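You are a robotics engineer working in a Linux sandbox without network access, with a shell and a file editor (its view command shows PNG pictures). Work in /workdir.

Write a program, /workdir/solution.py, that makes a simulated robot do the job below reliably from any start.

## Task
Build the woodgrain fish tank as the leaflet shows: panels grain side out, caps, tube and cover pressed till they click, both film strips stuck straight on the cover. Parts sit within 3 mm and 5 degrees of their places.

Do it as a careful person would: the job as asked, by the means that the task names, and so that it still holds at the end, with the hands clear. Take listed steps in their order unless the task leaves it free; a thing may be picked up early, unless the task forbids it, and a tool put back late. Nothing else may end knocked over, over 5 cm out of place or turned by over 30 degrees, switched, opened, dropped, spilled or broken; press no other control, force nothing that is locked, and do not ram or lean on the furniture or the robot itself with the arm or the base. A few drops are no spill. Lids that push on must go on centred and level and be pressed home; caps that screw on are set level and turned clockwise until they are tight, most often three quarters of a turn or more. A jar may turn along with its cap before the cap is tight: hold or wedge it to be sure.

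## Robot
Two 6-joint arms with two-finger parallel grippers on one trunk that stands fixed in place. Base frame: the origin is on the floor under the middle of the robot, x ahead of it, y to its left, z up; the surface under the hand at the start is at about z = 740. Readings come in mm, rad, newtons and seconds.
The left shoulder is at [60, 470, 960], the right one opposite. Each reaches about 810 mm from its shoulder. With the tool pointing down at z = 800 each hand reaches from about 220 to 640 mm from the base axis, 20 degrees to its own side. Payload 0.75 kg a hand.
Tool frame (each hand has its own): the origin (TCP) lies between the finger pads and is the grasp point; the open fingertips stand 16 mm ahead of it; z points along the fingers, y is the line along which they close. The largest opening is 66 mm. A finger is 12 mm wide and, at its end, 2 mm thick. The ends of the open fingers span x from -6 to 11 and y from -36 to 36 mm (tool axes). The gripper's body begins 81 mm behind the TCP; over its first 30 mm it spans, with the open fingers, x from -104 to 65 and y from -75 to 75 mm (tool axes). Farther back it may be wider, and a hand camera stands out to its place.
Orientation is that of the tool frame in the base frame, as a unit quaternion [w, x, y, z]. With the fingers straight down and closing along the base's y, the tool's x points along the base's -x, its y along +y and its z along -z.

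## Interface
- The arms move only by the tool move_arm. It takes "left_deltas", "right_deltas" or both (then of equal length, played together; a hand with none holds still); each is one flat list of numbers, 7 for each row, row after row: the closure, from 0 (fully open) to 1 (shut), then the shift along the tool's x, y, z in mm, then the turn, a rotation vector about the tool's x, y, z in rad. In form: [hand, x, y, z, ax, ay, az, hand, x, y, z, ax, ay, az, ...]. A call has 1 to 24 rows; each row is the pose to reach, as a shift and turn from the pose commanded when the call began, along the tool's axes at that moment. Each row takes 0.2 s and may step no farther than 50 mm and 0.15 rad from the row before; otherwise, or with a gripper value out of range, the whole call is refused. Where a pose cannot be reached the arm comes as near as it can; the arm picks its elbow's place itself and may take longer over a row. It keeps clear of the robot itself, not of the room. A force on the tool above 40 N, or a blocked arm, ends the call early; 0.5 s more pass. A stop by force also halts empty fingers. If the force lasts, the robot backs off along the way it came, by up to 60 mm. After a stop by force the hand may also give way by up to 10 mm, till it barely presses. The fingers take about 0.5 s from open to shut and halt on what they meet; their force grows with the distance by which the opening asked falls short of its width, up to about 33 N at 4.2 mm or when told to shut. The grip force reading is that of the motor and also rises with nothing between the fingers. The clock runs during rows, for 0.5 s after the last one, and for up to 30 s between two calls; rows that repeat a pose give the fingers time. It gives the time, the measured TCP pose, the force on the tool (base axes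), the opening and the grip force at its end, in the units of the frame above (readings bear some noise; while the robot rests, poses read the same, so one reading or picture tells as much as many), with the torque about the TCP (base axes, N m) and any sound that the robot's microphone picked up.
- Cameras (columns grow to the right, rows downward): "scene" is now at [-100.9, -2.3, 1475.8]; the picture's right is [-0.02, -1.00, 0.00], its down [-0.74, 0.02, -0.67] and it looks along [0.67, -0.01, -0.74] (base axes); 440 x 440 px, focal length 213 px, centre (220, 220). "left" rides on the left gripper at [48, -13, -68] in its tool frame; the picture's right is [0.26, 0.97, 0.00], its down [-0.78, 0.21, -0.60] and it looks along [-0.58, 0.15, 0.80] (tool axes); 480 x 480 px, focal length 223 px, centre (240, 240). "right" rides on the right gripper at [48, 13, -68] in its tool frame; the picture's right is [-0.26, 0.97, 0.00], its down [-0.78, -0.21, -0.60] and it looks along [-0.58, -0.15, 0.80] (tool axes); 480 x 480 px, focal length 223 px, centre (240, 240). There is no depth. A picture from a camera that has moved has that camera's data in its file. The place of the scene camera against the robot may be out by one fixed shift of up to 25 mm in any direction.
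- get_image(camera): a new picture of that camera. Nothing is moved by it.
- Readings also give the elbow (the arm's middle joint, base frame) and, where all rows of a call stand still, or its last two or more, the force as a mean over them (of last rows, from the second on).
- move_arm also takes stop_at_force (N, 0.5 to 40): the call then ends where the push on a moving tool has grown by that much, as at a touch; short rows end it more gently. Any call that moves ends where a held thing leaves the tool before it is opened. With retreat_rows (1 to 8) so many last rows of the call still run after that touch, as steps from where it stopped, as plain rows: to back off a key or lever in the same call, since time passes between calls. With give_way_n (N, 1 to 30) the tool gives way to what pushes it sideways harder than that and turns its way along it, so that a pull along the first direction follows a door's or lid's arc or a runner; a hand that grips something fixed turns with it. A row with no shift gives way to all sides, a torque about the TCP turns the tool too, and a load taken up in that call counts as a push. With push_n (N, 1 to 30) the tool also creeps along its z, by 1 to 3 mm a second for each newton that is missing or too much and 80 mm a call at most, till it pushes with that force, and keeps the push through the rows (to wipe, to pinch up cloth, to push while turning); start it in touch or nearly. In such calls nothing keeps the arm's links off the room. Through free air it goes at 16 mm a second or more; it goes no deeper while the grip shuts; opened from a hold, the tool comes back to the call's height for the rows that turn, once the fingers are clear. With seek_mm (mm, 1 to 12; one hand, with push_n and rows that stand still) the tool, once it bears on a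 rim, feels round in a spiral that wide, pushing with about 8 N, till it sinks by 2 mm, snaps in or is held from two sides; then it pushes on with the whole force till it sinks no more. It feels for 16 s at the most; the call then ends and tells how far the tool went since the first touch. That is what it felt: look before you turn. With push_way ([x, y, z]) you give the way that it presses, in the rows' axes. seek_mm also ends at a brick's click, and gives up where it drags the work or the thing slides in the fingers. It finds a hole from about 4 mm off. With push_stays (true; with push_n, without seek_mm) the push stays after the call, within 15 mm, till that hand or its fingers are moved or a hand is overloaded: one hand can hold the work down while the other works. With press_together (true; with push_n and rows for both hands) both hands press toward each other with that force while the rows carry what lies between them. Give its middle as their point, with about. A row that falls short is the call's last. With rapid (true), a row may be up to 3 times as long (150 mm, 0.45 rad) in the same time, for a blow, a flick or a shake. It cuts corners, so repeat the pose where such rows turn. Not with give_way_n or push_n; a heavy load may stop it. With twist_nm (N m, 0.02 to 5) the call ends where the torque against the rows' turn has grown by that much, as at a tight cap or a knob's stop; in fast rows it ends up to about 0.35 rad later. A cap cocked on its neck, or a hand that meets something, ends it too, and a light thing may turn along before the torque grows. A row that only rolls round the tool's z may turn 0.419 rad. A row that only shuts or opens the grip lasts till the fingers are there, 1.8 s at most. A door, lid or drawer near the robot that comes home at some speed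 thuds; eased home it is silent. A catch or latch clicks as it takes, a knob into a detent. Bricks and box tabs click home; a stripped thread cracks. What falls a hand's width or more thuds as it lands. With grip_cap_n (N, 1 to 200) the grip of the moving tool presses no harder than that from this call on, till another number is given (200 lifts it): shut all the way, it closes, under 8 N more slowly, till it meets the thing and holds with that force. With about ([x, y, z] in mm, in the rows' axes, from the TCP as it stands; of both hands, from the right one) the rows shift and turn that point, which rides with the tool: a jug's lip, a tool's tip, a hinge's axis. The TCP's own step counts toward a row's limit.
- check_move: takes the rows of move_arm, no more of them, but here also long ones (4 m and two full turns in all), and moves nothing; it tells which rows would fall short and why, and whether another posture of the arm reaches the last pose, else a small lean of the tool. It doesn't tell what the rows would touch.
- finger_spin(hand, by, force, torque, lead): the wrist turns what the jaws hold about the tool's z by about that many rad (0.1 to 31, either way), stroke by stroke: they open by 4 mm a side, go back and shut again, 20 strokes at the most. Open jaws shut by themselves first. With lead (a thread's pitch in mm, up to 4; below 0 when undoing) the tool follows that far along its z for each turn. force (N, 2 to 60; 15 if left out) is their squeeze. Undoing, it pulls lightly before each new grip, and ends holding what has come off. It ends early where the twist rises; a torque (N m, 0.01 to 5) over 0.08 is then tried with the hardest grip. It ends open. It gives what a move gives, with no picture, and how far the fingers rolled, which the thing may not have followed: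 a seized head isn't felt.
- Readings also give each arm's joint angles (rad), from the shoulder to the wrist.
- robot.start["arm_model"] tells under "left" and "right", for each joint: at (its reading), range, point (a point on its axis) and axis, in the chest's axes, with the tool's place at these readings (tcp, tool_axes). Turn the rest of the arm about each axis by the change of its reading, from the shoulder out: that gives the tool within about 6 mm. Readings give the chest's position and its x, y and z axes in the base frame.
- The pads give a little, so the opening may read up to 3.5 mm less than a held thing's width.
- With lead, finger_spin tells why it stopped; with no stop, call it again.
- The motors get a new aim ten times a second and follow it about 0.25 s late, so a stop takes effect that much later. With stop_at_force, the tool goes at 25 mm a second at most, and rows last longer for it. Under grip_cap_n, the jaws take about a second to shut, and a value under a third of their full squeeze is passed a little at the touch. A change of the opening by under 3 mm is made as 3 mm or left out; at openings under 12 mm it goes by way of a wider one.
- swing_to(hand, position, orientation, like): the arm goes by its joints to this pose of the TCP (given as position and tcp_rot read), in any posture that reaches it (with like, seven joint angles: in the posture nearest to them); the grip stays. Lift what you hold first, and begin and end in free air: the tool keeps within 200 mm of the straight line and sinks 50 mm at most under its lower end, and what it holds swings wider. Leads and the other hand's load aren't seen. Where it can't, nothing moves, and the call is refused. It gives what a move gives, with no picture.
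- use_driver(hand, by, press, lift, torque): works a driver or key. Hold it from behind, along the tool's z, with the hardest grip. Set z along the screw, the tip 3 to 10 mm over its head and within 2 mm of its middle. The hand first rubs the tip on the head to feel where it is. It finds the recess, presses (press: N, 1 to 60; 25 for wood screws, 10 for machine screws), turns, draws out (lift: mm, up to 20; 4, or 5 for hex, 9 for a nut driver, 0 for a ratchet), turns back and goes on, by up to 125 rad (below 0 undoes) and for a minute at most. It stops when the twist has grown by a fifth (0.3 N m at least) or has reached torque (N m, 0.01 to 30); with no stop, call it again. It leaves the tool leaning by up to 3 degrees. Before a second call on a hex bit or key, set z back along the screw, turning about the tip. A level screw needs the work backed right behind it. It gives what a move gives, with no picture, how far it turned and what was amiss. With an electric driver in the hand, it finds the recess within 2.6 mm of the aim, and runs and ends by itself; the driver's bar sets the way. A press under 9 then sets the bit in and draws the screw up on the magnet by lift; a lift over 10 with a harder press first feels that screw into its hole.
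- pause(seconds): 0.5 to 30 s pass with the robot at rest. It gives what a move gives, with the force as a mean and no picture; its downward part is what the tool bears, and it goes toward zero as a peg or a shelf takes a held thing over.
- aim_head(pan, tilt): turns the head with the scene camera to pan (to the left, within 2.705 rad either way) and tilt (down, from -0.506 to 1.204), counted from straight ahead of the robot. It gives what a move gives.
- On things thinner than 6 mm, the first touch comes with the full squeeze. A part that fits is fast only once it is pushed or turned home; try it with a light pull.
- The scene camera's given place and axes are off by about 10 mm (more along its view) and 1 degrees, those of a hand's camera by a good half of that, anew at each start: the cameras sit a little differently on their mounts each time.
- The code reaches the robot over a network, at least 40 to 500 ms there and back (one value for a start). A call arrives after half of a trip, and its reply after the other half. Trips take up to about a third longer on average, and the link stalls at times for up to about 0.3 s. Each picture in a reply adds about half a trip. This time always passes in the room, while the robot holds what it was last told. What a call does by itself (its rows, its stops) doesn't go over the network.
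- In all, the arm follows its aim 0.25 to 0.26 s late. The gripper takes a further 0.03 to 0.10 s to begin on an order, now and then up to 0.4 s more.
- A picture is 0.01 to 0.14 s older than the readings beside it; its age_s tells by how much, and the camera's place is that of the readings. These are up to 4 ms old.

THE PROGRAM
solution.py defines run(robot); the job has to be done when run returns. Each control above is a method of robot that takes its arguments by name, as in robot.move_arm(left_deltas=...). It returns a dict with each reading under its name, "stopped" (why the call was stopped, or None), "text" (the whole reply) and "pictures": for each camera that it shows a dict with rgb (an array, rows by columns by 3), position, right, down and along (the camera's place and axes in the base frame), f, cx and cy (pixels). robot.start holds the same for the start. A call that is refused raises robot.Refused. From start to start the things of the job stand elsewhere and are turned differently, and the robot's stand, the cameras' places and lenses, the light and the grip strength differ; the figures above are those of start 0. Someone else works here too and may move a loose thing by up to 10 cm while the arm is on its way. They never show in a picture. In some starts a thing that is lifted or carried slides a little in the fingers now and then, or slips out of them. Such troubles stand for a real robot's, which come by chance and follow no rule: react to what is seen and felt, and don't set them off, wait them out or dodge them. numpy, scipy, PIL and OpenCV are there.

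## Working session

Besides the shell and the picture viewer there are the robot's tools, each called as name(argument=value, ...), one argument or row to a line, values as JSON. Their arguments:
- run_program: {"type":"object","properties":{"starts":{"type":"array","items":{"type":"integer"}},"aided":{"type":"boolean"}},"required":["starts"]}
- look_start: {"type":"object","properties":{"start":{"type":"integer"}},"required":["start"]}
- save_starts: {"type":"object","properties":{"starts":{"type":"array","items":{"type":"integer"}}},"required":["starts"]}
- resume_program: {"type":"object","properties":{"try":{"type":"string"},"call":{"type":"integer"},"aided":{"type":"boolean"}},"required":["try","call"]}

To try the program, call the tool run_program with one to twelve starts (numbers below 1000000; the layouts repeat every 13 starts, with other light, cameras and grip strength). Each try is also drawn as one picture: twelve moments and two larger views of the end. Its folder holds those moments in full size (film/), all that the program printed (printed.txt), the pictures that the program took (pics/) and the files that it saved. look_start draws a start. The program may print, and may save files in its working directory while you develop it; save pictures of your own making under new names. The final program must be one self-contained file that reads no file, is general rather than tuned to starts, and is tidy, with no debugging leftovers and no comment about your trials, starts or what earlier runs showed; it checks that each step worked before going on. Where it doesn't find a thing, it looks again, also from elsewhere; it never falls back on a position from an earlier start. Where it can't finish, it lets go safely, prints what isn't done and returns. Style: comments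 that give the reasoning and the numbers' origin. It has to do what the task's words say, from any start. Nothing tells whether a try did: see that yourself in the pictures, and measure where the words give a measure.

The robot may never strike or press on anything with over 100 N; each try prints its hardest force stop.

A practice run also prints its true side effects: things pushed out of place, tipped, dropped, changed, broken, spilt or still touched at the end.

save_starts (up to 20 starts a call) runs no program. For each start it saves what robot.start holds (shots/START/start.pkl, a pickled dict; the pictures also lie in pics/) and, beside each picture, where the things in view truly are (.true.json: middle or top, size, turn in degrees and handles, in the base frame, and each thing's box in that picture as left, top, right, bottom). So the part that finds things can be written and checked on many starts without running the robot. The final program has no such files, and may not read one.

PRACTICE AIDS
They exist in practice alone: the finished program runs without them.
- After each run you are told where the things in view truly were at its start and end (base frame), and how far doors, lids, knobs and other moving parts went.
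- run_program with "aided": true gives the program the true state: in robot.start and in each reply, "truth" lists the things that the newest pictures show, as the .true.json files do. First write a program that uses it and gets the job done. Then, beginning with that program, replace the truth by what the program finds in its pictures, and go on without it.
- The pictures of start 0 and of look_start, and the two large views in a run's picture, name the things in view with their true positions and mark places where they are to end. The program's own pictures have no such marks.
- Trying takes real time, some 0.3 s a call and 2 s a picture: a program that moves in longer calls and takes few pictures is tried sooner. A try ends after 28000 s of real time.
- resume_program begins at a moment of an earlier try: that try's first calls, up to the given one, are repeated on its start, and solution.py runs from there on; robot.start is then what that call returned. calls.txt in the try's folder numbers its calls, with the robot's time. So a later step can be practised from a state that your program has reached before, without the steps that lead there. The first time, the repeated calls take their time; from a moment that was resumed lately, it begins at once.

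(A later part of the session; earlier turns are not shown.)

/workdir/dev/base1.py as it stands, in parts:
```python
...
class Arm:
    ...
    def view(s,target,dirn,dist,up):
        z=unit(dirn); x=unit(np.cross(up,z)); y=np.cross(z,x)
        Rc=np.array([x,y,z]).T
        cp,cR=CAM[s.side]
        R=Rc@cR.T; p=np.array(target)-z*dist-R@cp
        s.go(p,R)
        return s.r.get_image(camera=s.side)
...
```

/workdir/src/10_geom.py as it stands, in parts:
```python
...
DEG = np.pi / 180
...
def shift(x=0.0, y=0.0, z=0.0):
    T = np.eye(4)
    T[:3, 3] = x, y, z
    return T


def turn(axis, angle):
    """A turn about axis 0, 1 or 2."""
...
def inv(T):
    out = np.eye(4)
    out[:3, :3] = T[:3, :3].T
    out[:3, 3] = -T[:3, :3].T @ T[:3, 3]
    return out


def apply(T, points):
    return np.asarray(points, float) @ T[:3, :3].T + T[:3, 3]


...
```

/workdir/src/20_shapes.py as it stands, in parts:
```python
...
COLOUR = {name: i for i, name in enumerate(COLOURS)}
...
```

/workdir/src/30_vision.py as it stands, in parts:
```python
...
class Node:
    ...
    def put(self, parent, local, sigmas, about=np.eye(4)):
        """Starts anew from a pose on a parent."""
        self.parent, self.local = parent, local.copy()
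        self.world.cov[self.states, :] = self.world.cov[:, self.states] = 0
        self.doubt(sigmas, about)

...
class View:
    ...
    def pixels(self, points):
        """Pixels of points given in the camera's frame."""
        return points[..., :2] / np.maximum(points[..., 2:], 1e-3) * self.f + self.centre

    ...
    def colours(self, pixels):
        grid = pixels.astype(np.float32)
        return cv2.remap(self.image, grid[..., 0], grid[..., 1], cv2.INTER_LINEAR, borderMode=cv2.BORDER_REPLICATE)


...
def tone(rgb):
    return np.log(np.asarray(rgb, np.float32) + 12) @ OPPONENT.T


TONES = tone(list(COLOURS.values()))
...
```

```bash
cd /workdir && cat src/40_arm.py src/45_bench.py src/50_find.py
```

```text
# ----------------------------------------------------------------------------
# Moving the arms. Paths are lists of true joint angles; the errors of the
# readings and the joints' friction are added on the way to the command.
# ----------------------------------------------------------------------------

class Trouble(Exception):
    """A step went wrong in a way that a new look and a new plan may mend."""


class Friction:
    """A joint stops short of its command by a bias (its load) plus half its dead band,
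    signed by the way it came. A filter per joint learns both as the arm moves."""

    # Command less reading, in rad, for a stretched arm; the shoulder's shrinks with its load.
    TYPICAL = np.array([[0, 2.5], [-25, 21], [-5, 4], [0, 2], [-2.5, 2], [0, 2]]) * 1e-3
    SCATTER = 0.0025

    def __init__(self):
        self.state = self.TYPICAL.copy()
        self.drift = np.array([np.diag([0.002, 0.08 * half]) ** 2 for half in self.TYPICAL[:, 1]])
        self.cov = 9 * self.drift

    @staticmethod
    def load(q):
        lever = UPPER_ARM[2] * np.sin(q[1]) + UPPER_ARM[0] * np.cos(q[1]) + FOREARM * np.sin(q[1] + q[2])
        return np.array([1, 0.25 + lever / 700, 1, 1, 1, 1])

    def lag(self, q, way=0):
        return (self.state[:, 0] + way * self.state[:, 1]) * self.load(q)

    def learn(self, q, lag, way, travel):
        self.cov += self.drift * min(travel + 0.03, 1.0)
        for j in np.flatnonzero(way):
            h = np.array([1, way[j]]) * self.load(q)[j]
            gain = self.cov[j] @ h / (h @ self.cov[j] @ h + self.SCATTER ** 2)
            self.state[j] += gain * (lag[j] - h @ self.state[j])
            self.cov[j] -= np.outer(gain, h @ self.cov[j])


OPEN, ROW_TIME = 66.0, 0.2


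class Arm:
    def __init__(self, world, side):
        self.side, self.tool, self.friction = side, Tool(world, side), Friction()
        # The mount as the task gives it: 15 degrees round the tool, leaning in by 36.7 degrees.
        mount = turn(2, -15 * DEG * SIDE[side]) @ shift(49.2, 0, -68) @ turn(1, -36.7 * DEG) @ turn(2, 90 * DEG)
        self.camera = Node(world, side, self.tool, mount)
        self.camera.doubt([4, 4, 5, 0.5, 0.5, 0.5])
        self.palm = Fixture(world, "palm", self.tool, pieces=palm_shape(side))
        self.fingers = [Fixture(world, "finger", self.tool, pieces=finger_shape(sign)) for sign in (1, -1)]
        self.aim, self.opening, self.width, self.force = None, OPEN, OPEN, np.zeros(3)

    def read(self, reply):
        self.tool.moved_to(read_joints(self.side, reply))
        self.width, self.force = reply[self.side + "_width"], np.array(reply[self.side + "_force"])
        for finger, sign in zip(self.fingers, (1, -1)):
            finger.local = shift(y=sign * self.width / 2)

    def solve(self, pose):
        return inverse(self.side, inv(self.tool.origin) @ pose)

    def pose_at(self, angles):
        return self.tool.origin @ forward(self.side, angles)

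    def line(self, goal, start=None):
        """The path of a straight move."""
        start = self.tool.pose if start is None else start
        way = untwist(inv(start) @ goal)
        count = int(max(np.linalg.norm(way[:3]) / 8, np.linalg.norm(way[3:]) / 0.08)) + 1
        return list(self.solve(np.array([start @ twist(way * (i + 1) / count) for i in range(count)])))

    def reading_for(self, angles):
        return angles - self.tool.basis(angles - self.tool.local[:6]) @ self.tool.local

    def rows(self, commands):
        origin = inv(forward(self.side, self.aim))
        return [float(value) for q in commands
                for value in (1 - self.opening / OPEN, *untwist(origin @ forward(self.side, q)))]


def strides(side, path):
    """The length of each step of a path. A radian of the hand's turn, or of any joint's,
    counts as 340 mm, as the limits for a row (50 mm, 0.15 rad) have it."""
    poses = [forward(side, q) for q in path]
    steps = np.array([untwist(inv(a) @ b) for a, b in zip(poses, poses[1:])])
    turns = np.maximum(np.linalg.norm(steps[:, 3:], axis=1), np.abs(np.diff(path, axis=0)).max(1))
    return np.maximum(np.linalg.norm(steps[:, :3], axis=1), 340 * turns) + 1e-6


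def resample(path, places, ticks):
    return np.stack([np.interp(ticks, places, column) for column in path.T], 1)


class Rig:
    """The robot's two arms."""

    def __init__(self, robot, world):
        self.robot, self.heard = robot, ""
        self.arms = self.left, self.right = [Arm(world, side) for side in SIDE]
        self.take(robot.start)

    def other(self, arm):
        return self.right if arm is self.left else self.left

    def take(self, reply):
        for arm in self.arms:
            arm.read(reply)
        return reply

    def swing(self, arm, angles):
        """The one move to an absolute pose; after it the commanded pose is known."""
        pose = forward(arm.side, angles)
        self.take(self.robot.swing_to(hand=arm.side, position=pose[:3, 3].tolist(),
                                      orientation=np.roll(Rotation.from_matrix(pose[:3, :3]).as_quat(), 1).tolist(),
                                      like=np.insert(angles, 2, 0).tolist()))
        arm.aim = angles

    def command(self, tracks, **options):
        """Plays equally long lists of commanded joint angles, with rows put in where a step
        is too long for one. Tells whether they ran to their end."""
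        tracks = {arm: np.array([arm.aim, *track]) for arm, track in tracks.items()}
        splits = np.max([strides(arm.side, track) for arm, track in tracks.items()], 0) // 47 + 1
        ticks = np.concatenate([i + np.arange(1, n + 1) / n for i, n in enumerate(splits)])
        for first in range(0, len(ticks), 24):
            batch = {arm: resample(track, np.arange(len(track)), ticks[first:first + 24]) for arm, track in tracks.items()}
            rows = {arm.side + "_deltas": arm.rows(track) for arm, track in batch.items()}
            reply = self.take(self.robot.move_arm(**rows, **options))
            cut_short = reply["stopped"] or "out of reach" in reply["text"]
            for arm, track in batch.items():
                arm.aim = arm.tool.joints if cut_short else track[-1]
            if cut_short:
                return False
        return True

    def follow(self, paths, speed=210.0, free=True, **options):
        """Moves arms along their paths together (mm/s). `free` says that they touch nothing.

        The last command is held for two rows while the joints catch up, and then put in the
        middle of the dead band, where they stay put instead of creeping on."""
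        paths = {arm: np.array([arm.tool.angles, *path]) for arm, path in paths.items()}
        lengths = {arm: np.r_[0, np.cumsum(strides(arm.side, path))] for arm, path in paths.items()}
        count = int(max(length[-1] for length in lengths.values()) / (ROW_TIME * speed)) + 1
        tracks, wanted = {}, {}
        for arm, path in paths.items():
            angles = resample(path, lengths[arm], np.linspace(0, lengths[arm][-1], count + 1))
            wanted[arm] = np.array([arm.reading_for(q) for q in angles])
            ways = np.clip(np.diff(wanted[arm], axis=0) * count / 0.001, -1, 1)
            track = [q + arm.friction.lag(q, way) for q, way in zip(wanted[arm][1:], ways)]
            tracks[arm] = track + [track[-1]] * 2 + [wanted[arm][-1] + arm.friction.lag(wanted[arm][-1])]
        done = self.command(tracks, **options)
        if done and free:
            for arm, q in wanted.items():
                way = np.sign(q[-1] - q[-2]) * (np.abs(q[-1] - q[-2]) * count > Friction.SCATTER)
                arm.friction.learn(q[-1], tracks[arm][-2] - arm.tool.joints, way, np.abs(q[-1] - q[0]).max())
        return done

    def grip(self, openings, **options):
        for arm, opening in openings.items():
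            arm.opening = opening
        return self.command({arm: [arm.aim] * 4 for arm in openings}, **options)


# ----------------------------------------------------------------------------
# The kit: how each part can lie and be gripped, and where it belongs.
# ----------------------------------------------------------------------------

# The tool's pose on the part, the width gripped, the opening to come with, and a penalty.
Grasp = collections.namedtuple("Grasp", "pose width opening penalty")

TILTS = np.arange(-60, 61, 7.5) * DEG
# The corners of a fingertip (pad and blade) and the spot of the pad that does the holding.
TIP_CORNERS, TIP = np.array([[-6, 0, 16], [6, 0, 16], [11, 0, 13.5]]), np.array([0, 0, 9.0])


def pinches(point, closing, width, play, penalty=0.0, down=-EZ):
    """Grasps at every tilt about the closing line and with the hand either way round.
    The pads lie over the point, and the fingertips reach just as far down as it."""
    grasps = []
    for sign, tilt in itertools.product((1, -1), TILTS):
        pose = np.eye(4)
        pose[:3, :3] = np.column_stack([np.cross(sign * closing, down), sign * closing, down])
        pose = pose @ turn(1, tilt)
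        reach = ((TIP_CORNERS - TIP) @ pose[:3, :3].T @ down).max()
        pose[:3, 3] = point - reach * down - pose[:3, :3] @ TIP
        grasps.append(Grasp(pose, width, min(width + 2 * play, OPEN), penalty + 0.6 * tilt ** 2))
    return grasps


class Part(Node):
    """A loose thing. `rests` are the poses in which it can lie on a flat top."""

    def __init__(self, world, name, pieces, grasps=(), rests=(np.eye(4),), round_about=None):
        super().__init__(world, name, world.board, pieces=pieces)
        self.grasps, self.rests, self.round_about = list(grasps), rests, round_about
        self.skin, self.found, self.seated = skin(pieces, 4.0), False, False


def make_panel(world, length):
    # By its faces anywhere along the top; one that lies flat, across its edges.
    places = np.arange(-90, 91, 15.0)
    places = places[np.abs(places) < length / 2 - 10]
    grasps = [g for y in places for g in pinches([0, y, 19], EX, 4, 6, (y / 60) ** 2)]
    grasps += [g for y in places[::2] for s in (-1, 1) for g in pinches([1.5 * s, y, 20], EZ, 40, 8, 3, s * EX)]
    rests = [shift(z=2) @ turn(1, s * np.pi / 2) @ shift(z=-20) for s in (-1, 1)]
    return Part(world, "long panel" if length > 150 else "short panel", panel_shape(length), grasps, rests)


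def make_cap(world):
    ways = [turn(2, a)[:3, 0] for a in np.arange(0, 360, 15) * DEG]
    grasps = [g for closing in ways[:12] for g in pinches([0, 0, 2], closing, 15, 5)]
    # One that lies on its side, with its x down, is taken from there.
    grasps += pinches([3, 0, 8], EY, 15, 5, 0.5, EX)
    return Part(world, "cap", cap_shape(), grasps, [np.eye(4), shift(-9, 0, 7.6) @ turn(1, np.pi / 2)], 2)


class Bench(World):
    """The green board and all that stands on or round it."""

    def __init__(self):
        super().__init__()
        self.board = Node(self, "board", pieces=board_shape())
        self.table = Fixture(self, "table", self.board, pieces=table_shape())
        self.rack = Fixture(self, "rack", self.board, shift(-68, 280), rack_shape())
        self.block = Fixture(self, "block", self.board, shift(-107.5, 0), block_shape())
        self.rest = Fixture(self, "rest", self.board, shift(-110, -300), rest_shape())

        self.plinth = Part(self, "plinth", plinth_shape(), [
            g for x, y in POSTS for closing in (EX, EY)
            for g in pinches([x, y, 24] - 3 * np.sign([x, y, 0]) * closing, closing, 18, 8)])
        self.panels = [make_panel(self, length) for length in (121, 121, 201, 201)]
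        self.caps = [make_cap(self) for _ in POSTS]
        self.tank = Part(self, "tank", tank_shape(), [g for x in span(58.5) for g in pinches([x, 0, 92], EX, 3, 9)])
        self.hood = Part(self, "hood", hood_shape(),
                         pinches([-LAMP, 0, 11], EX, 11, 7) + pinches([-LAMP, 0, 11], EY, 43.5, 8, 1.0))
        self.tube = Part(self, "tube", tube_shape(),
                         [g for y in range(-30, 31, 15) for g in pinches([0, y, -6.5], EX, 16, 6, (y / 30) ** 2)],
                         [shift(z=8)], 1)
        self.cover = Part(self, "cover", cover_shape(),
                          [g for y in range(-45, 46, 15) for g in pinches([0, y, 1.5], EX, 56, 5, (y / 30) ** 2)])
        self.strips = [Part(self, "film strip", strip_shape(), rests=[shift(z=24.5)]) for _ in range(2)]
        self.parts = [*self.strips, *self.panels, self.tube, self.plinth, self.tank, self.hood, self.cover, *self.caps]

        # What lies in a holder is first expected there; the panels lean 5 degrees in their slots.
        homes = [(panel, self.rack, shift(x, 0, 8) @ turn(1, -5 * DEG), [1, 2, 0.3, 0.1, 2, 0.3])
                 for panel, x in zip(self.panels, RACK_SLOTS)]
        homes += [(strip, self.block, shift(x, 0, 24.5), [1, 1, 0.5, 0.1, 0.1, 0.5])
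                  for strip, x in zip(self.strips, span(27.5))]
        homes += [(self.tube, self.rest, shift(z=19), [1, 2, 0.5, 0.1, 0, 0.3])]
        for part, holder, local, sigmas in homes:
            part.put(holder, local, sigmas)
            part.found = True

    def bodies(self):
        return [self.board] + [part for part in self.parts if part.found]


def ground(x, y):
    """The height of the board, or of the table beside it."""
    return np.where((np.abs(x) < BOARD[0]) & (np.abs(y) < BOARD[1]), 0.0, TABLE)


# ----------------------------------------------------------------------------
# Finding things anew, by colour. This gives a pose to a few millimetres, near
# enough for the edges to take over.
# ----------------------------------------------------------------------------

def find_board(bench, view):
    """The board is the green rectangle of its size on the table (z = 740 by the task)."""
    cell, height = 5.0, 740 - TABLE
    x, y = np.meshgrid(np.arange(100, 900, cell), np.arange(-750, 750, cell), indexing="ij")
    size = np.rint(2 * BOARD / cell).astype(int)
    options = []
    for yaw in np.arange(-15, 16, 1.5) * DEG:
        frame = shift(500, 0, height) @ turn(2, yaw) @ shift(-500)
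        pixels = view.pixels(apply(inv(view.camera.pose) @ frame, np.stack([x, y, 0 * x], -1)))
        red, green, blue = np.log(view.colours(pixels) + 12).transpose(2, 0, 1)
        greenness = 2 * green - red - blue
        # The rim counts most: the middle is covered with things, and the table shows all round.
        inner, whole, outer = (ndimage.uniform_filter(greenness, size + more) * np.prod(size + more) for more in (-12, 0, 10))
        score = (whole - 0.8 * inner) - 1.2 * (outer - whole)
        best = np.unravel_index(score.argmax(), score.shape)
        options.append((score[best], frame @ shift(x[best], y[best])))
    seen = inv(view.camera.pose) @ max(options, key=lambda option: option[0])[1]
    bench.board.put(None, view.camera.pose @ seen, [30, 30, 4, 0.2, 0.2, 2])
```

```bash
cd /workdir && cat dev/lib.py dev/log.py dev/replay.py dev/pm.py dev/mk.sh; echo ------; cat t.py; echo -----; cat exp/e1.py exp/e2.py; cat tr.py
```

```text
import os; os.environ['OPENBLAS_NUM_THREADS']='1'
import pickle,glob,sys,time,os
for _f in sorted(glob.glob('/workdir/src/*.py')): exec(open(_f).read())
np.set_printoptions(precision=2, suppress=True, linewidth=170)
def campose(p):
    T=np.eye(4); T[:3,:3]=Rotation.from_matrix(np.array([p['right'],p['down'],p['along']]).T).as_matrix(); T[:3,3]=p['position']; return T
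NOM={'left':twist([47.5,-12.6,-68,*(np.array([-31.2,-24.0,72.37])*DEG)]),'right':twist([47.6,12.6,-68,*(np.array([-25.66,-33.38,100.8])*DEG)])}
def load(r): return pickle.load(open(glob.glob(f'/workdir/runs/{r}*/log.pkl')[0],'rb'))
def show6(T): return untwist(T)*[1,1,1,1/DEG,1/DEG,1/DEG]
def overlay(world,view,rgb,bodies,scale=2,crop=None,gamma=.7,flip=True,spacing=None,text=''):
    m=world.marks(view,bodies,spacing or max(6./scale,1))
    im=(255*(rgb[...,::-1]/255.)**gamma).astype(np.uint8)
    n=len(im); px=m.pixels.copy()
    if flip: im=im[::-1,::-1]; px=n-1-px
    x0=y0=0
    if crop:
        x0,y0,w=crop; x0=int(np.clip(x0-w//2,0,n-w)); y0=int(np.clip(y0-w//2,0,n-w)); im=im[y0:y0+w,x0:x0+w]
    im=cv2.resize(np.ascontiguousarray(im),None,fx=scale,fy=scale,interpolation=cv2.INTER_CUBIC)
    if len(px):
        pl,q=m.matches(2); ok=((abs(pl)<1.2)&(q>.3)).any(1)
        for p,o in zip((px-[x0,y0]+.5)*scale-.5,ok):
            cv2.circle(im,(int(round(p[0])),int(round(p[1]))),1 if scale>1.2 else 0,(0,255,255) if o else (0,0,255),-1)
    cv2.putText(im,text,(4,14),0,.5,(255,255,0),1)
    return im
def sheet(ims,cols,name='a'):
    h=max(i.shape[0] for i in ims); w=max(i.shape[1] for i in ims)
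    ims=[np.pad(i,((0,h-i.shape[0]),(0,w-i.shape[1]),(0,0))) for i in ims]
    while len(ims)%cols: ims.append(np.zeros_like(ims[0]))
    cv2.imwrite(f'/workdir/v/{name}.png',np.vstack([np.hstack(ims[i:i+cols]) for i in range(0,len(ims),cols)]))
from scipy.spatial import cKDTree
def measure(world,view,bodies,within=1.5,spacing=3.):
    m=world.marks(view,bodies,spacing)
    if not len(m.owner): return m,np.zeros(0),np.zeros(0,bool)
    pl,q=m.matches(int(within)+1); sc=q*np.exp(-.5*(pl/within)**2)*(abs(pl)<within); k=sc.argmax(1); i=np.arange(len(k))
    return m,pl[i,k],(q[i,k]>.3)&(sc[i,k]>0)
def shape_slopes(world,view,bodies,m,variants,delta):
    """pixel shift of each mark per mm of each parameter; variants[k] = {body: pieces}"""
    K=np.zeros((len(m.owner),len(variants)))
    C=inv(view.camera.pose)
    for k,var in enumerate(variants):
        for i,b in enumerate(bodies):
            if b not in var: continue
            sel=np.flatnonzero(m.owner==i)
            if not len(sel): continue
            E=apply(C@b.pose,np.concatenate([p.ends for p in var[b]])); E0=apply(C@b.pose,np.concatenate([p.ends for p in b.pieces]))
            def near(E,X,dirs=None):
                d=E[:,1]-E[:,0]; t=np.clip(((X[:,None]-E[:,0])*d).sum(2)/(d*d).sum(1),0,1); Q=E[:,0]+t[...,None]*d
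                D=np.linalg.norm(Q-X[:,None],axis=2)
                if dirs is not None: D=D+5*(1-abs(dirs@unit(d).T))
                j=D.argmin(1); return Q[np.arange(len(X)),j],unit(d[j])
            _,dirs=near(E0,m.points[sel]); Q,_=near(E,m.points[sel],dirs)
            K[sel,k]=((view.pixels(Q)-m.pixels[sel])*m.across[sel]).sum(1)/delta
    return K
def wire(rgb,f,items,center,half,size=480,gamma=.55,flip=True,text='',lines=True,others=()):
    """zoomed crop with the visible edges of (pieces, pose in the camera)"""
    v=View(dict(rgb=rgb,f=f,cx=len(rgb)/2,cy=len(rgb)/2),None); c=v.pixels(np.array(center,float))
    im=cv2.getRectSubPix(np.ascontiguousarray(rgb[...,::-1]),(2*half,2*half),(float(c[0]),float(c[1]))); k=size/2/half
    im=(255*(cv2.resize(im,(size,size),interpolation=cv2.INTER_CUBIC)/255.)**gamma).astype(np.uint8)
    placed=[(p,T) for ps,T in [*items,*others] for p in ps]
    for ps,T in items if lines else ():
        for p in ps:
            if not len(p.ends): continue
            front=(p.normals@inv(T)[:3,3]+p.offsets>0)[p.faces]; sharp=(p.normals[p.faces[:,0]]*p.normals[p.faces[:,1]]).sum(1)<.6
            E=apply(T,p.ends[(front[:,0]!=front[:,1])|(front.any(1)&sharp)])
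            if not len(E): continue
            X=np.concatenate([np.linspace(a,b,int(np.linalg.norm(b-a)*f/max(a[2],30)*k/5)+2) for a,b in E]); X=X[X[:,2]>15]; px=v.pixels(X)
            for u in (px[cast(v,placed,px)[0]>X[:,2]-.7]-c)*k+size/2-.5:
                if abs(u).max()<2000: cv2.circle(im,(int(round(u[0])),int(round(u[1]))),0,(0,0,255),-1)
    if flip: im=np.ascontiguousarray(im[::-1,::-1])
    cv2.putText(im,text,(4,14),0,.5,(255,255,0),1); return im
# ---- development only ----
import pickle, time, traceback
np.set_printoptions(precision=2, suppress=True, linewidth=170)
LOG=[]; OUT=open('dbg.txt','w')
def dbg(*a): print(f'[{len(LOG)}]',*a,file=OUT,flush=True)
class Spy:
    def __init__(s,r): s.r=r; s.start=r.start; s.Refused=r.Refused; s.truth=r.start.get('truth'); s.t=0
    def __getattr__(s,n):
        def f(**kw):
            t=time.time(); rep=getattr(s.r,n)(**kw); s.t+=time.time()-t
            if rep.get('truth'): s.truth=rep['truth']
            LOG.append(dict(name=n,kw=kw,rep=dict(rep)))
            extra=[l for l in rep['text'].split('\n') if l and not l.startswith(('clock','left_','right_','chest','head pan','left joints','right joints'))]
            if n!='get_image' and (extra or rep.get('stopped')): dbg('  >>',n,rep.get('stopped'),'|',' / '.join(extra)[:400])
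            return rep
        return f
def note(**kw): LOG[-1].update(kw)
def snapshot(w): return w.cov.astype(np.float32),[(w.nodes.index(n.parent) if n.parent else None,n.local.copy(),getattr(n,'joints',None),getattr(n,'found',True)) for n in w.nodes]
_fit=World.fit
def fit(w,view,bodies,*a,**k):
    before=snapshot(w); s=_fit(w,view,bodies,*a,**k)
    e=getattr(view,'entry',None)
    if e is not None and len(e.setdefault('fits',[]))<3: e['fits'].append((before,snapshot(w)[1],[w.nodes.index(b) for b in bodies],{b.name:(round(float(x[0]),2),int(x[1])) for b,x in s.items() if x[1]}))
    return s
World.fit=fit
_vi=View.__init__
def vi(v,*a): _vi(v,*a); v.entry=LOG[-1] if LOG and LOG[-1]['name']=='get_image' else None
View.__init__=vi
def spied(f):
    def run(robot):
        r=Spy(robot); t=time.time()
        try: f(r)
        except Exception: print(traceback.format_exc()); dbg(traceback.format_exc())
        finally:
            pickle.dump(dict(start=dict(robot.start),log=LOG),open('log.pkl','wb'))
            print('calls',len(LOG),'pics',sum(l['name']=='get_image' for l in LOG),'real',round(time.time()-t),'in calls',round(r.t))
    return run
exec(open('/workdir/dev/lib.py').read())
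class Stub: pass
def make(start):
    b=Bench(); r=Stub(); r.start=start; rig=Rig(r,b); head=Node(b,'scene',None,campose(start['pictures']['scene'])); head.doubt([15,15,20,1,1,1]); return b,rig,head
def truepose(t):
    n=t['name'].split()[-1]; z=t['centre'][2] if n in('tube','strip') else t['foot_top_z'][0]
    P=shift(*t['centre'][:2],z)@turn(2,(t['yaw']+90)*DEG)
    if n=='hood' and t['tilt']: P=shift(*t['centre'])@turn(2,(t['yaw']+90)*DEG)@shift(z=-15.5)
    return P
def alltruth(D):
    T={}
    for tr in [D['start']['truth']]+[l['rep'].get('truth') or [] for l in D['log']]:
        for t in tr: T[(t['name'],round(t['centre'][0]/8),round(t['centre'][1]/8)) if 'cap' in t['name'] else t['name']]=t
    return list(T.values())
def pictures(D,rig,head):
    for i,l in enumerate(D['log']):
        if 'left_position' in l['rep']: rig.take(l['rep'])
        if l['name']=='get_image':
            (k,p),=l['rep']['pictures'].items(); arm=None if k=='scene' else getattr(rig,k)
            yield i+1,arm,View(p,arm.camera if arm else head),p
# usage: pm.py cols scale gamma run:idx[:cx:cy:half] ...  pictures of a Spy log by call number (1-based, as in dbg.txt); hand pictures upside down
exec(open('/workdir/dev/lib.py').read())
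cols,sc,gam=int(sys.argv[1]),float(sys.argv[2]),float(sys.argv[3]); C={}; ims=[]; run=None
for a in sys.argv[4:]:
    r,i,*z=a.split(':'); run=r or run
    if run not in C: C={run:load(run)['log']}
    (k,p),=C[run][int(i)-1]['rep']['pictures'].items(); im=p['rgb'][...,::-1]
    if k!='scene': im=im[::-1,::-1]
    im=np.ascontiguousarray(im)
    if z: x,y,h=map(int,z); im=cv2.getRectSubPix(im,(2*h,2*h),(x-.5,y-.5))
    n=int(480*sc); im=cv2.resize(im,(n,n),interpolation=cv2.INTER_CUBIC if n>=len(im) else cv2.INTER_AREA)
    im=(255*(im/255.)**gam).astype(np.uint8); cv2.putText(im,f'{i} {k[0]}',(4,14),0,.5,(0,255,255),1); ims.append(im)
sheet(ims,cols)
#!/bin/bash
# mk.sh [experiment file]: development build; mk.sh final: the finished program
cd /workdir
if [ "$1" = final ]; then cat src/*.py > solution.py; else cat src/*.py dev/log.py "$@" > solution.py; echo 'run=spied(run)' >> solution.py; fi
python3 -c "compile(open('solution.py').read(),'solution.py','exec')" && wc -l solution.py
------
exec(open('/workdir/dev/replay.py').read())
ST={}
for run in sorted(glob.glob('runs/010_*')):
    D=pickle.load(open(run+'/log.pkl','rb')); b,rig,head=make(D['start']); TT=alltruth(D); S=[]
    tu=[t for t in TT if t['name']=='lamp tube'][0]; TB=truepose(tu); TB[2,3]=749; TB=TB@shift(110,300); caps=iter(b.caps); lf=''
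    for t in TT:
        n=t['name'].split()[-1]
        if n in('plinth','tank','hood','cover','cap'): p=next(caps,None) if n=='cap' else getattr(b,n); p.put(b.board,inv(TB)@truepose(t),[1,1,.5,.1+t['tilt'],.1+t['tilt'],1]); p.found=True
        if n=='leaflet': lf=(apply(inv(TB),t['centre']).round(0),t['size'],t['yaw'])
    for i,arm,v,p in pictures(D,rig,head):
        if i>30: break
        if not arm: find_board(b,v); e0=show6(inv(TB)@b.board.pose)[[0,1,5]]
        else: b.fit(v,arm.fingers)
        s=b.fit(v,[b.board,*b.strips,*b.panels,b.tube]); n=sum(x[1] for x in s.values()); S.append(sum(x[0]*x[1] for x in s.values())/max(n,1))
        g=np.stack(np.meshgrid(*[np.arange(0,v.size,3.)]*2),-1); d,c=cast(v,[(pc,inv(v.camera.pose)@nd.pose) for nd in b.solids() for pc in nd.pieces],g.reshape(-1,2))
        t=tone(v.colours(g)).reshape(-1,3); c[~np.isfinite(d)|(d<120)]=-1; t=t-np.median(t[c==COLOUR['board']],0)+TONES[COLOUR['board']]
        for k in set(c): ST.setdefault((k,bool(arm)),[]).append(t[c==k][::1 if (c==k).sum()<500 else 10])
    print(run[9:],e0.round(0),show6(inv(TB)@b.board.pose).round(1),(np.array(S)*100).astype(int),lf)
for n,k in COLOUR.items():
    t=np.concatenate(ST[k,True]); m=np.median(t,0); print(n,TONES[k],m,np.median(abs(t-m),0)*1.48,(np.exp(np.linalg.solve(OPPONENT,m))-12).round(0),np.median(np.concatenate(ST.get((k,False),[t])),0))
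-----
def downward(x,y,z,heading=0,tilt=0,roll=0): return shift(x,y,z)@turn(2,heading*DEG)@turn(1,np.pi-tilt*DEG)@turn(2,roll*DEG)
PARK=np.array([-.35,-.3,1.9,0,1.54,0])
def run(robot):
    w=World(); rig=Rig(robot,w)
    for a in rig.arms: rig.swing(a,PARK); dbg(a.side,(a.aim-a.tool.joints)*1e3)
    dbg(robot.check_move(left_deltas=[0,0,0,0,0,0,0.])['text'])
    robot.get_image(camera='scene')
    for a in rig.arms:
        s=SIDE[a.side]
        for x,y,z,h,t,r in ((300,330,1000,-10,0,0),(500,380,1000,0,0,-25),(540,170,1000,-10,15,-10),(420,120,980,-60,10,20),(300,120,960,-20,0,-30),(480,250,990,-100,-10,10)):
            q=inverse(a.side,downward(x,s*y,z,s*h,t,s*r)); rig.follow({a:np.linspace(a.tool.angles,q,20)[1:]}); dbg((q-a.tool.joints)*1e3)
            robot.get_image(camera=a.side)
        rig.follow({a:np.linspace(a.tool.angles,PARK,20)[1:]})
    a=rig.left; T0=downward(470,40,930,-60,35); rng=np.random.default_rng(1)
    rig.follow({a:np.linspace(a.tool.angles,a.solve(T0),20)[1:]})
    for k in range(14):
        T=shift(*(rng.normal(size=3)*(15 if k%2==0 else 1.5)))@(T0 if k%2==0 else T)
        for i in range(4):
            q0=a.tool.joints; rig.follow({a:a.line(T)},60); dbg(k,i,'want',(a.solve(T)-q0)*1e3,'err',(a.solve(T)-a.tool.joints)*1e3,T[:3,3]-a.tool.pose[:3,3])
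        if k%3==0:
            p=robot.get_image(camera='left')['pictures']['left']['position']; dbg('  pic',p-a.camera.pose[:3,3])
            for d in (.5,.5,3): rig.take(robot.pause(seconds=d)); dbg('  pause',T[:3,3]-a.tool.pose[:3,3],p-a.camera.pose[:3,3])
    dbg(a.friction.state.T*1e3)
def downward(x,y,z,heading=0,tilt=0,roll=0): return shift(x,y,z)@turn(2,heading*DEG)@turn(1,np.pi-tilt*DEG)@turn(2,roll*DEG)
PARK=np.array([-.35,-.3,1.9,0,1.54,0])
def run(robot):
    w=World(); rig=Rig(robot,w)
    for a in rig.arms: rig.swing(a,PARK)
    a=rig.left; T0=downward(470,40,930,-60,35); q0=a.solve(T0)
    rig.follow({a:np.linspace(a.tool.angles,q0,20)[1:]})
    c0=q0+[0,-.027,-.006,0,0,0]; rig.command({a:[c0]})
    def test(name,rows,n=12,**kw):
        Q=[];P=[]
        for i in range(n):
            rig.take(robot.move_arm(left_deltas=[float(x) for r in rows for x in r],**kw)); Q.append(a.tool.joints-q0); P.append(untwist(inv(T0)@a.tool.pose))
        dbg(name,'mean',np.mean(Q,0)*1e3,'sd',np.std(Q,0)*1e3,'cart',np.std(P,0)*[1,1,1,1e3,1e3,1e3])
    Z=[0]*7
    test('zero',[Z]); test('zero3',[Z]*3)
    test('tiny',[[0,.01,0,0,0,0,0],Z]); test('1mm',[[0,0,1,0,0,0,0],Z]); test('10mm',[[0,0,10,0,0,0,0],Z]);test('10mm dwell',[[0,0,10,0,0,0,0]]+[Z]*8)
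    test('grip',[[.3,0,0,0,0,0,0],Z]); test('10mm slow',[[0,0,10,0,0,0,0],Z],stop_at_force=30); test('zero',[Z])
    # press on the mat
    rig.follow({a:np.linspace(a.tool.angles,PARK,20)[1:]})
    a=rig.right; rig.grip({a:0})
    for T in (downward(310,-140,800,50,0),downward(560,-170,800,30,35),downward(560,-170,800,0,30)):
        up=shift(z=100)@T; rig.follow({a:np.linspace(a.tool.angles,a.solve(up),20)[1:]}); rig.follow({a:a.line(T)})
        for k in range(22):
            ok=rig.command({a:[a.solve(shift(z=-20-4*k)@T)]*3}); note(aim=a.aim,q=a.tool.joints)
            dbg(k,a.tool.pose[:3,3],(a.aim-a.tool.joints)*1e3,a.force)
            if not ok or a.force[2]>28: break
        rig.follow({a:a.line(up)})
import json,pickle,sys
for s in map(int,sys.argv[1:]):
    d=json.load(open(f'shots/{s}/pics/000_scene.true.json'))
    st=pickle.load(open(f'shots/{s}/start.pkl','rb'))
    print('---',s,st['left_position'],st['right_position'],st['head pan, tilt'],st['pictures']['scene']['position'],st['pictures']['scene']['f'],st['pictures']['left']['f'],st['pictures']['right']['f'])
    print('; '.join(f"{t['name'].split()[0][:2]}.{t['name'].split()[-1]} {t['centre'][0]:.0f},{t['centre'][1]:.0f},{t['centre'][2]:.0f} y{t['yaw']:.0f}" for t in d['things']))
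    print(set((t['name'],tuple(t['size']),t['tilt']) for t in d['things'])-set((t['name'],tuple(t['size']),t['tilt']) for t in json.load(open(f'shots/0/pics/000_scene.true.json'))['things']))
```

View /workdir/start0/pics/000_scene.png

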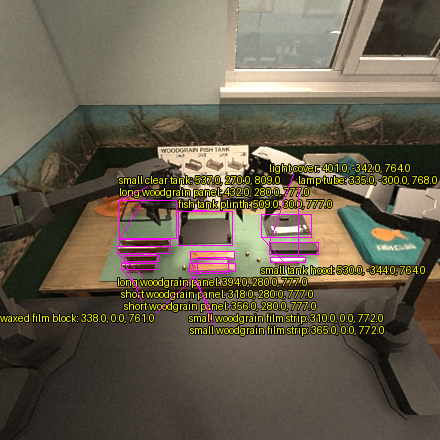

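```bash
cd /workdir && ls runs && cat dev/layouts.py && python3 dev/pm.py 4 0.8 0.8 010_start3:4 :6 :8 :10 :12 :14 :19 :21 :23 :25 :27 :29 && cp v/a.png v/b.png && python3 dev/layouts.py; ls v
```

```text
002_start1
003_start0
004_start0
005_start10
005_start2
005_start3
006_start3
007_start3
008_start10
008_start2
010_start0
010_start1
010_start11
010_start12
010_start15
010_start3
010_start4
010_start5
010_start6
010_start7
010_start8
010_start9
011_start12
exec(open('/workdir/dev/cal.py').read().split("if __name")[0])
import json
ims=[]
for s in range(13):
    T={}
    for k in (s,s+13,s+26):
      for f in glob.glob(f'/workdir/shots/{k}/pics/000_*.true.json'):
        for t in json.load(open(f))['things']: T[(t['name'],round(t['centre'][0]/5),round(t['centre'][1]/5))]=t
    w,B,A=build(s,list(T.values()))
    k=.36; im=np.full((int(600*k),int(1060*k),3),230,np.uint8)
    px=lambda P:np.c_[(560-P[:,1])*k,(800-P[:,0])*k]
    for n,b in B.items():
        for p in b.pieces:
            P=px(apply(b.pose,p.points)); h=cv2.convexHull((P*8).astype(np.int32))
            col=list(COLOURS.values())[p.colours[p.normals[:,2].argmax()]][::-1]
            if 'cap' in n: col=(0,0,255)
            cv2.fillConvexPoly(im,h,col,cv2.LINE_AA,3)
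            if n in('hood','plinth'): cv2.polylines(im,[h],True,(0,0,0),1,cv2.LINE_AA,3)
        if n=='cover': cv2.circle(im,tuple(px(apply(b.pose,[[-18,0,0]]))[0].astype(int)),3,(255,255,255),-1)
    for sd in (1,-1):
        for r in (585,725): cv2.circle(im,tuple(px(np.array([[60,470*sd]]))[0].astype(int)),int(r*k),(255,0,0) if r<600 else (255,150,150),1,cv2.LINE_AA)
    cv2.putText(im,f"{s} {B['board'].pose[:2,3].round(0)} {B['plinth'].pose[:2,3].round(0)}",(4,14),0,.45,(0,0,0),1); ims.append(im)
sheet(ims,4)
a.png
b.png
```

View /workdir/v/b.png

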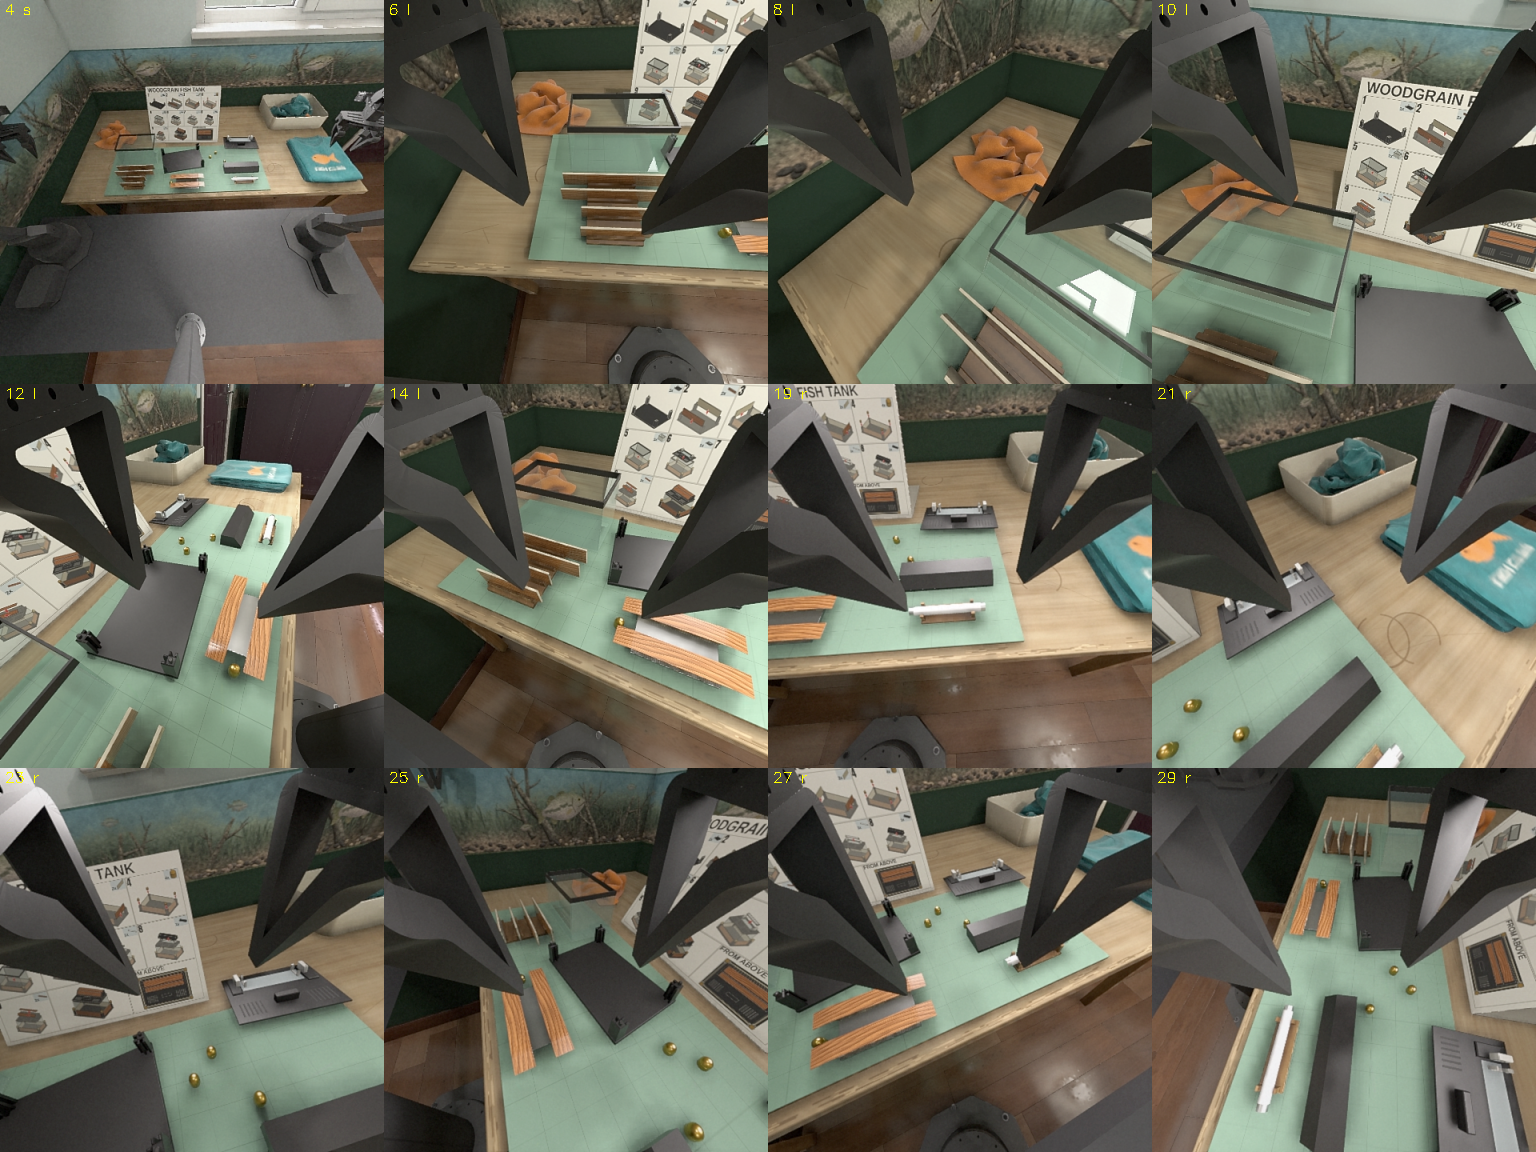

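View /workdir/v/a.png

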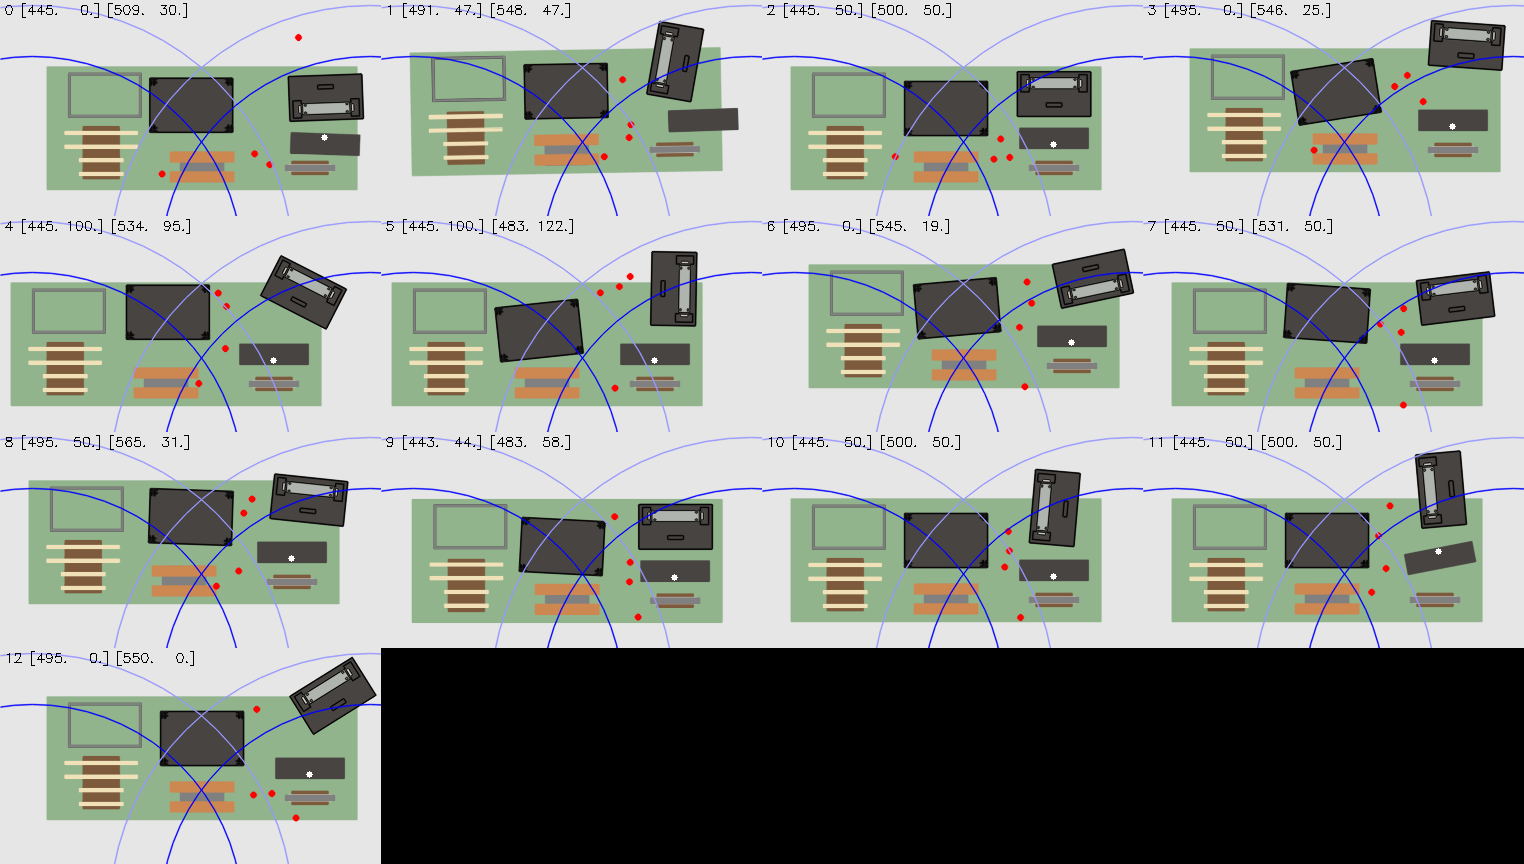

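```bash
cd /workdir && cat > src/50_find.py <<'EOF'
# ----------------------------------------------------------------------------
# Finding things anew, by colour. This gives a pose to a few millimetres, near
# enough for the edges to take over.
# ----------------------------------------------------------------------------

def likeness(tones, name, spread):
    return np.exp(-0.5 * (((tones - TONES[COLOUR[name]]) / spread) ** 2).sum(-1))


def find_board(bench, view):
    """The board is the green rectangle of its size on the table (z = 740 by the task)."""
    cell, height = 5.0, 740 - TABLE
    x, y = np.meshgrid(np.arange(100, 900, cell), np.arange(-750, 750, cell), indexing="ij")
    size = np.rint(2 * BOARD / cell).astype(int)

    def within(values, more):
        return ndimage.uniform_filter(values, size + more) * np.prod(size + more)

    options = []
    for yaw in np.arange(-15, 16, 1.5) * DEG:
        frame = shift(500, 0, height) @ turn(2, yaw) @ shift(-500)
        tones = tone(view.colours(view.pixels(apply(inv(view.camera.pose) @ frame, np.stack([x, y, 0 * x], -1)))))
        green = likeness(tones, "board", [0.7, 0.5, 0.5]) - likeness(tones, "table", [0.7, 0.5, 0.5])
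        # The rim counts most: the middle is covered with things, and the table shows all round.
        score = 2 * within(green, 0) - 0.8 * within(green, -12) - within(green, 10)
        best = np.unravel_index(score.argmax(), score.shape)
        options.append((score[best], frame @ shift(x[best], y[best])))
    bench.board.put(None, max(options, key=lambda option: option[0])[1], [30, 30, 4, 0.2, 0.2, 2])


EOF
python3 t.py
```

```text
start0 [-5. 10.  0.] [-6.1 -0.7  1.1 -0.   0.  -0.3] [ 99  98  98 100  99  96  97  99 100 100  96  98  97] (array([311.,  30., 124.]), [420.0, 193.0, 265.0], -89.0)
start1 [28. 17.  1.] [ 6.  -2.5  2.1 -0.  -0.  -0.6] [ 98  83  99  99  98  77  98  70 100 100  95  70  98] 
start11 [15. -5.  0.] [-2.3 -0.9  0.3  0.   0.  -0.1] [ 98  97  99  99  99  97  99 100 100 100  96  93  95] (array([326.,  10., 124.]), [420.0, 193.0, 265.0], -101.0)
start12 [ 5. 20.  0.] [-1.1  2.6  1.  -0.   0.   0.2] [ 97  83  98  99  99  82  94  73 100 100  98  72  96] 
start15 [29. -6.  2.] [-3.5 -1.3 -0.1 -0.   0.1 -0.1] [ 98  98  99  99 100  98  99 100 100 100  96  90  96] (array([326.,  15., 124.]), [420.0, 193.0, 265.0], -85.0)
start3 [  0. -10.   0.] [-0.3  4.8  2.6 -0.1 -0.1  0.4] [ 93  86  94  97  99  79  97  73 100 100  94  67  96] 
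start4 [-10.  40.   0.] [-0.9 -3.8  1.   0.1  0.1 -0.1] [ 86  97  99  99  97  91  98 100 100 100  96  97  96] (array([321.,  74., 124.]), [420.0, 193.0, 265.0], -98.0)
start5 [-15. -10.   0.] [-8.2  5.6  0.3 -0.1  0.   0.9] [ 94  96 100  99  99  96  98  98  87  99  94  99  93] (array([300.,  24., 124.]), [420.0, 193.0, 265.0], -87.0)
start6 [25.  0.  0.] [-2.1  3.   1.8 -0.  -0.   0.3] [ 99  89  99  99  95  80  95  68 100 100  94  70  96] 
start7 [-5. -5.  0.] [ 1.7 -0.4  2.3  0.   0.   0.3] [ 98  97  99  99  98  97  97 100 100 100  96  96  96] (array([312.,  51., 124.]), [420.0, 193.0, 265.0], -88.0)
start8 [-4.  0. -2.] [-28.7 -19.4  -0.6  -0.    0.1  -2.7] [94 87 99 96 98 78 96 51 70  4 23 46 25] 
start9 [ 2. -4.  0.] [ 0.4  0.   0.9 -0.   0.  -0.1] [ 97  98  98  99  99  98  99 100 100 100  97  94  98] (array([309.,  98., 124.]), [420.0, 193.0, 265.0], -86.0)
table [5.04 0.49 0.63] [5.04 0.31 0.6 ] [0.17 0.06 0.06] [175. 153. 106.] [5.01 0.3  0.6 ]
board [ 5.11 -0.5   0.2 ] [ 5.11 -0.5   0.2 ] [0.16 0.03 0.02] [145. 180. 140.] [ 5.11 -0.5   0.2 ]
board edge [4.51 0.47 0.7 ] [ 4.66 -0.04  0.49] [0.21 0.23 0.16] [105. 107.  73.] [ 4.73 -0.06  0.5 ]
dark [4.39 0.12 0.07] [4.57 0.02 0.17] [0.32 0.05 0.04] [89. 88. 77.] [ 4.58 -0.01  0.17]
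shade [ 3.74 -0.12  0.11] [ 4.01 -0.1   0.24] [0.45 0.3  0.07] [45. 47. 37.] [ 4.16 -0.21  0.27]
grain [4.96 0.97 1.  ] [5.12 0.81 0.93] [0.24 0.21 0.25] [229. 162.  98.] [5.09 0.58 0.7 ]
grain side [4.28 1.05 1.22] [4.33 0.6  0.86] [0.27 0.44 0.39] [91. 69. 40.] [4.16 0.48 0.81]
pale [5.43 0.15 0.32] [5.32 0.11 0.35] [0.2  0.06 0.03] [214. 204. 163.] [ 5.1  -0.01  0.31]
pale side [4.87 0.26 0.45] [4.64 0.14 0.42] [0.28 0.11 0.07] [105.  98.  74.] [ 4.81 -0.16  0.33]
wood [4.61 0.74 0.74] [4.48 0.51 0.7 ] [0.4  0.19 0.21] [102.  81.  53.] [4.35 0.42 0.69]
white [5.39 0.06 0.09] [ 5.39 -0.05  0.13] [0.26 0.09 0.08] [212. 216. 195.] [ 5.42 -0.09  0.12]
silver [ 5.24 -0.07  0.02] [ 5.41 -0.13  0.09] [0.14 0.03 0.02] [210. 221. 202.] [ 5.45 -0.13  0.08]
gold [4.43 0.59 1.84] [4.62 0.09 1.03] [0.37 0.32 0.58] [117. 113.  52.] [ 4.86 -0.24  0.53]
unknown [4.94 0.   0.  ] [5.21 0.04 0.26] [0.46 0.08 0.07] [183. 179. 151.] [ 4.62 -0.01  0.24]
```

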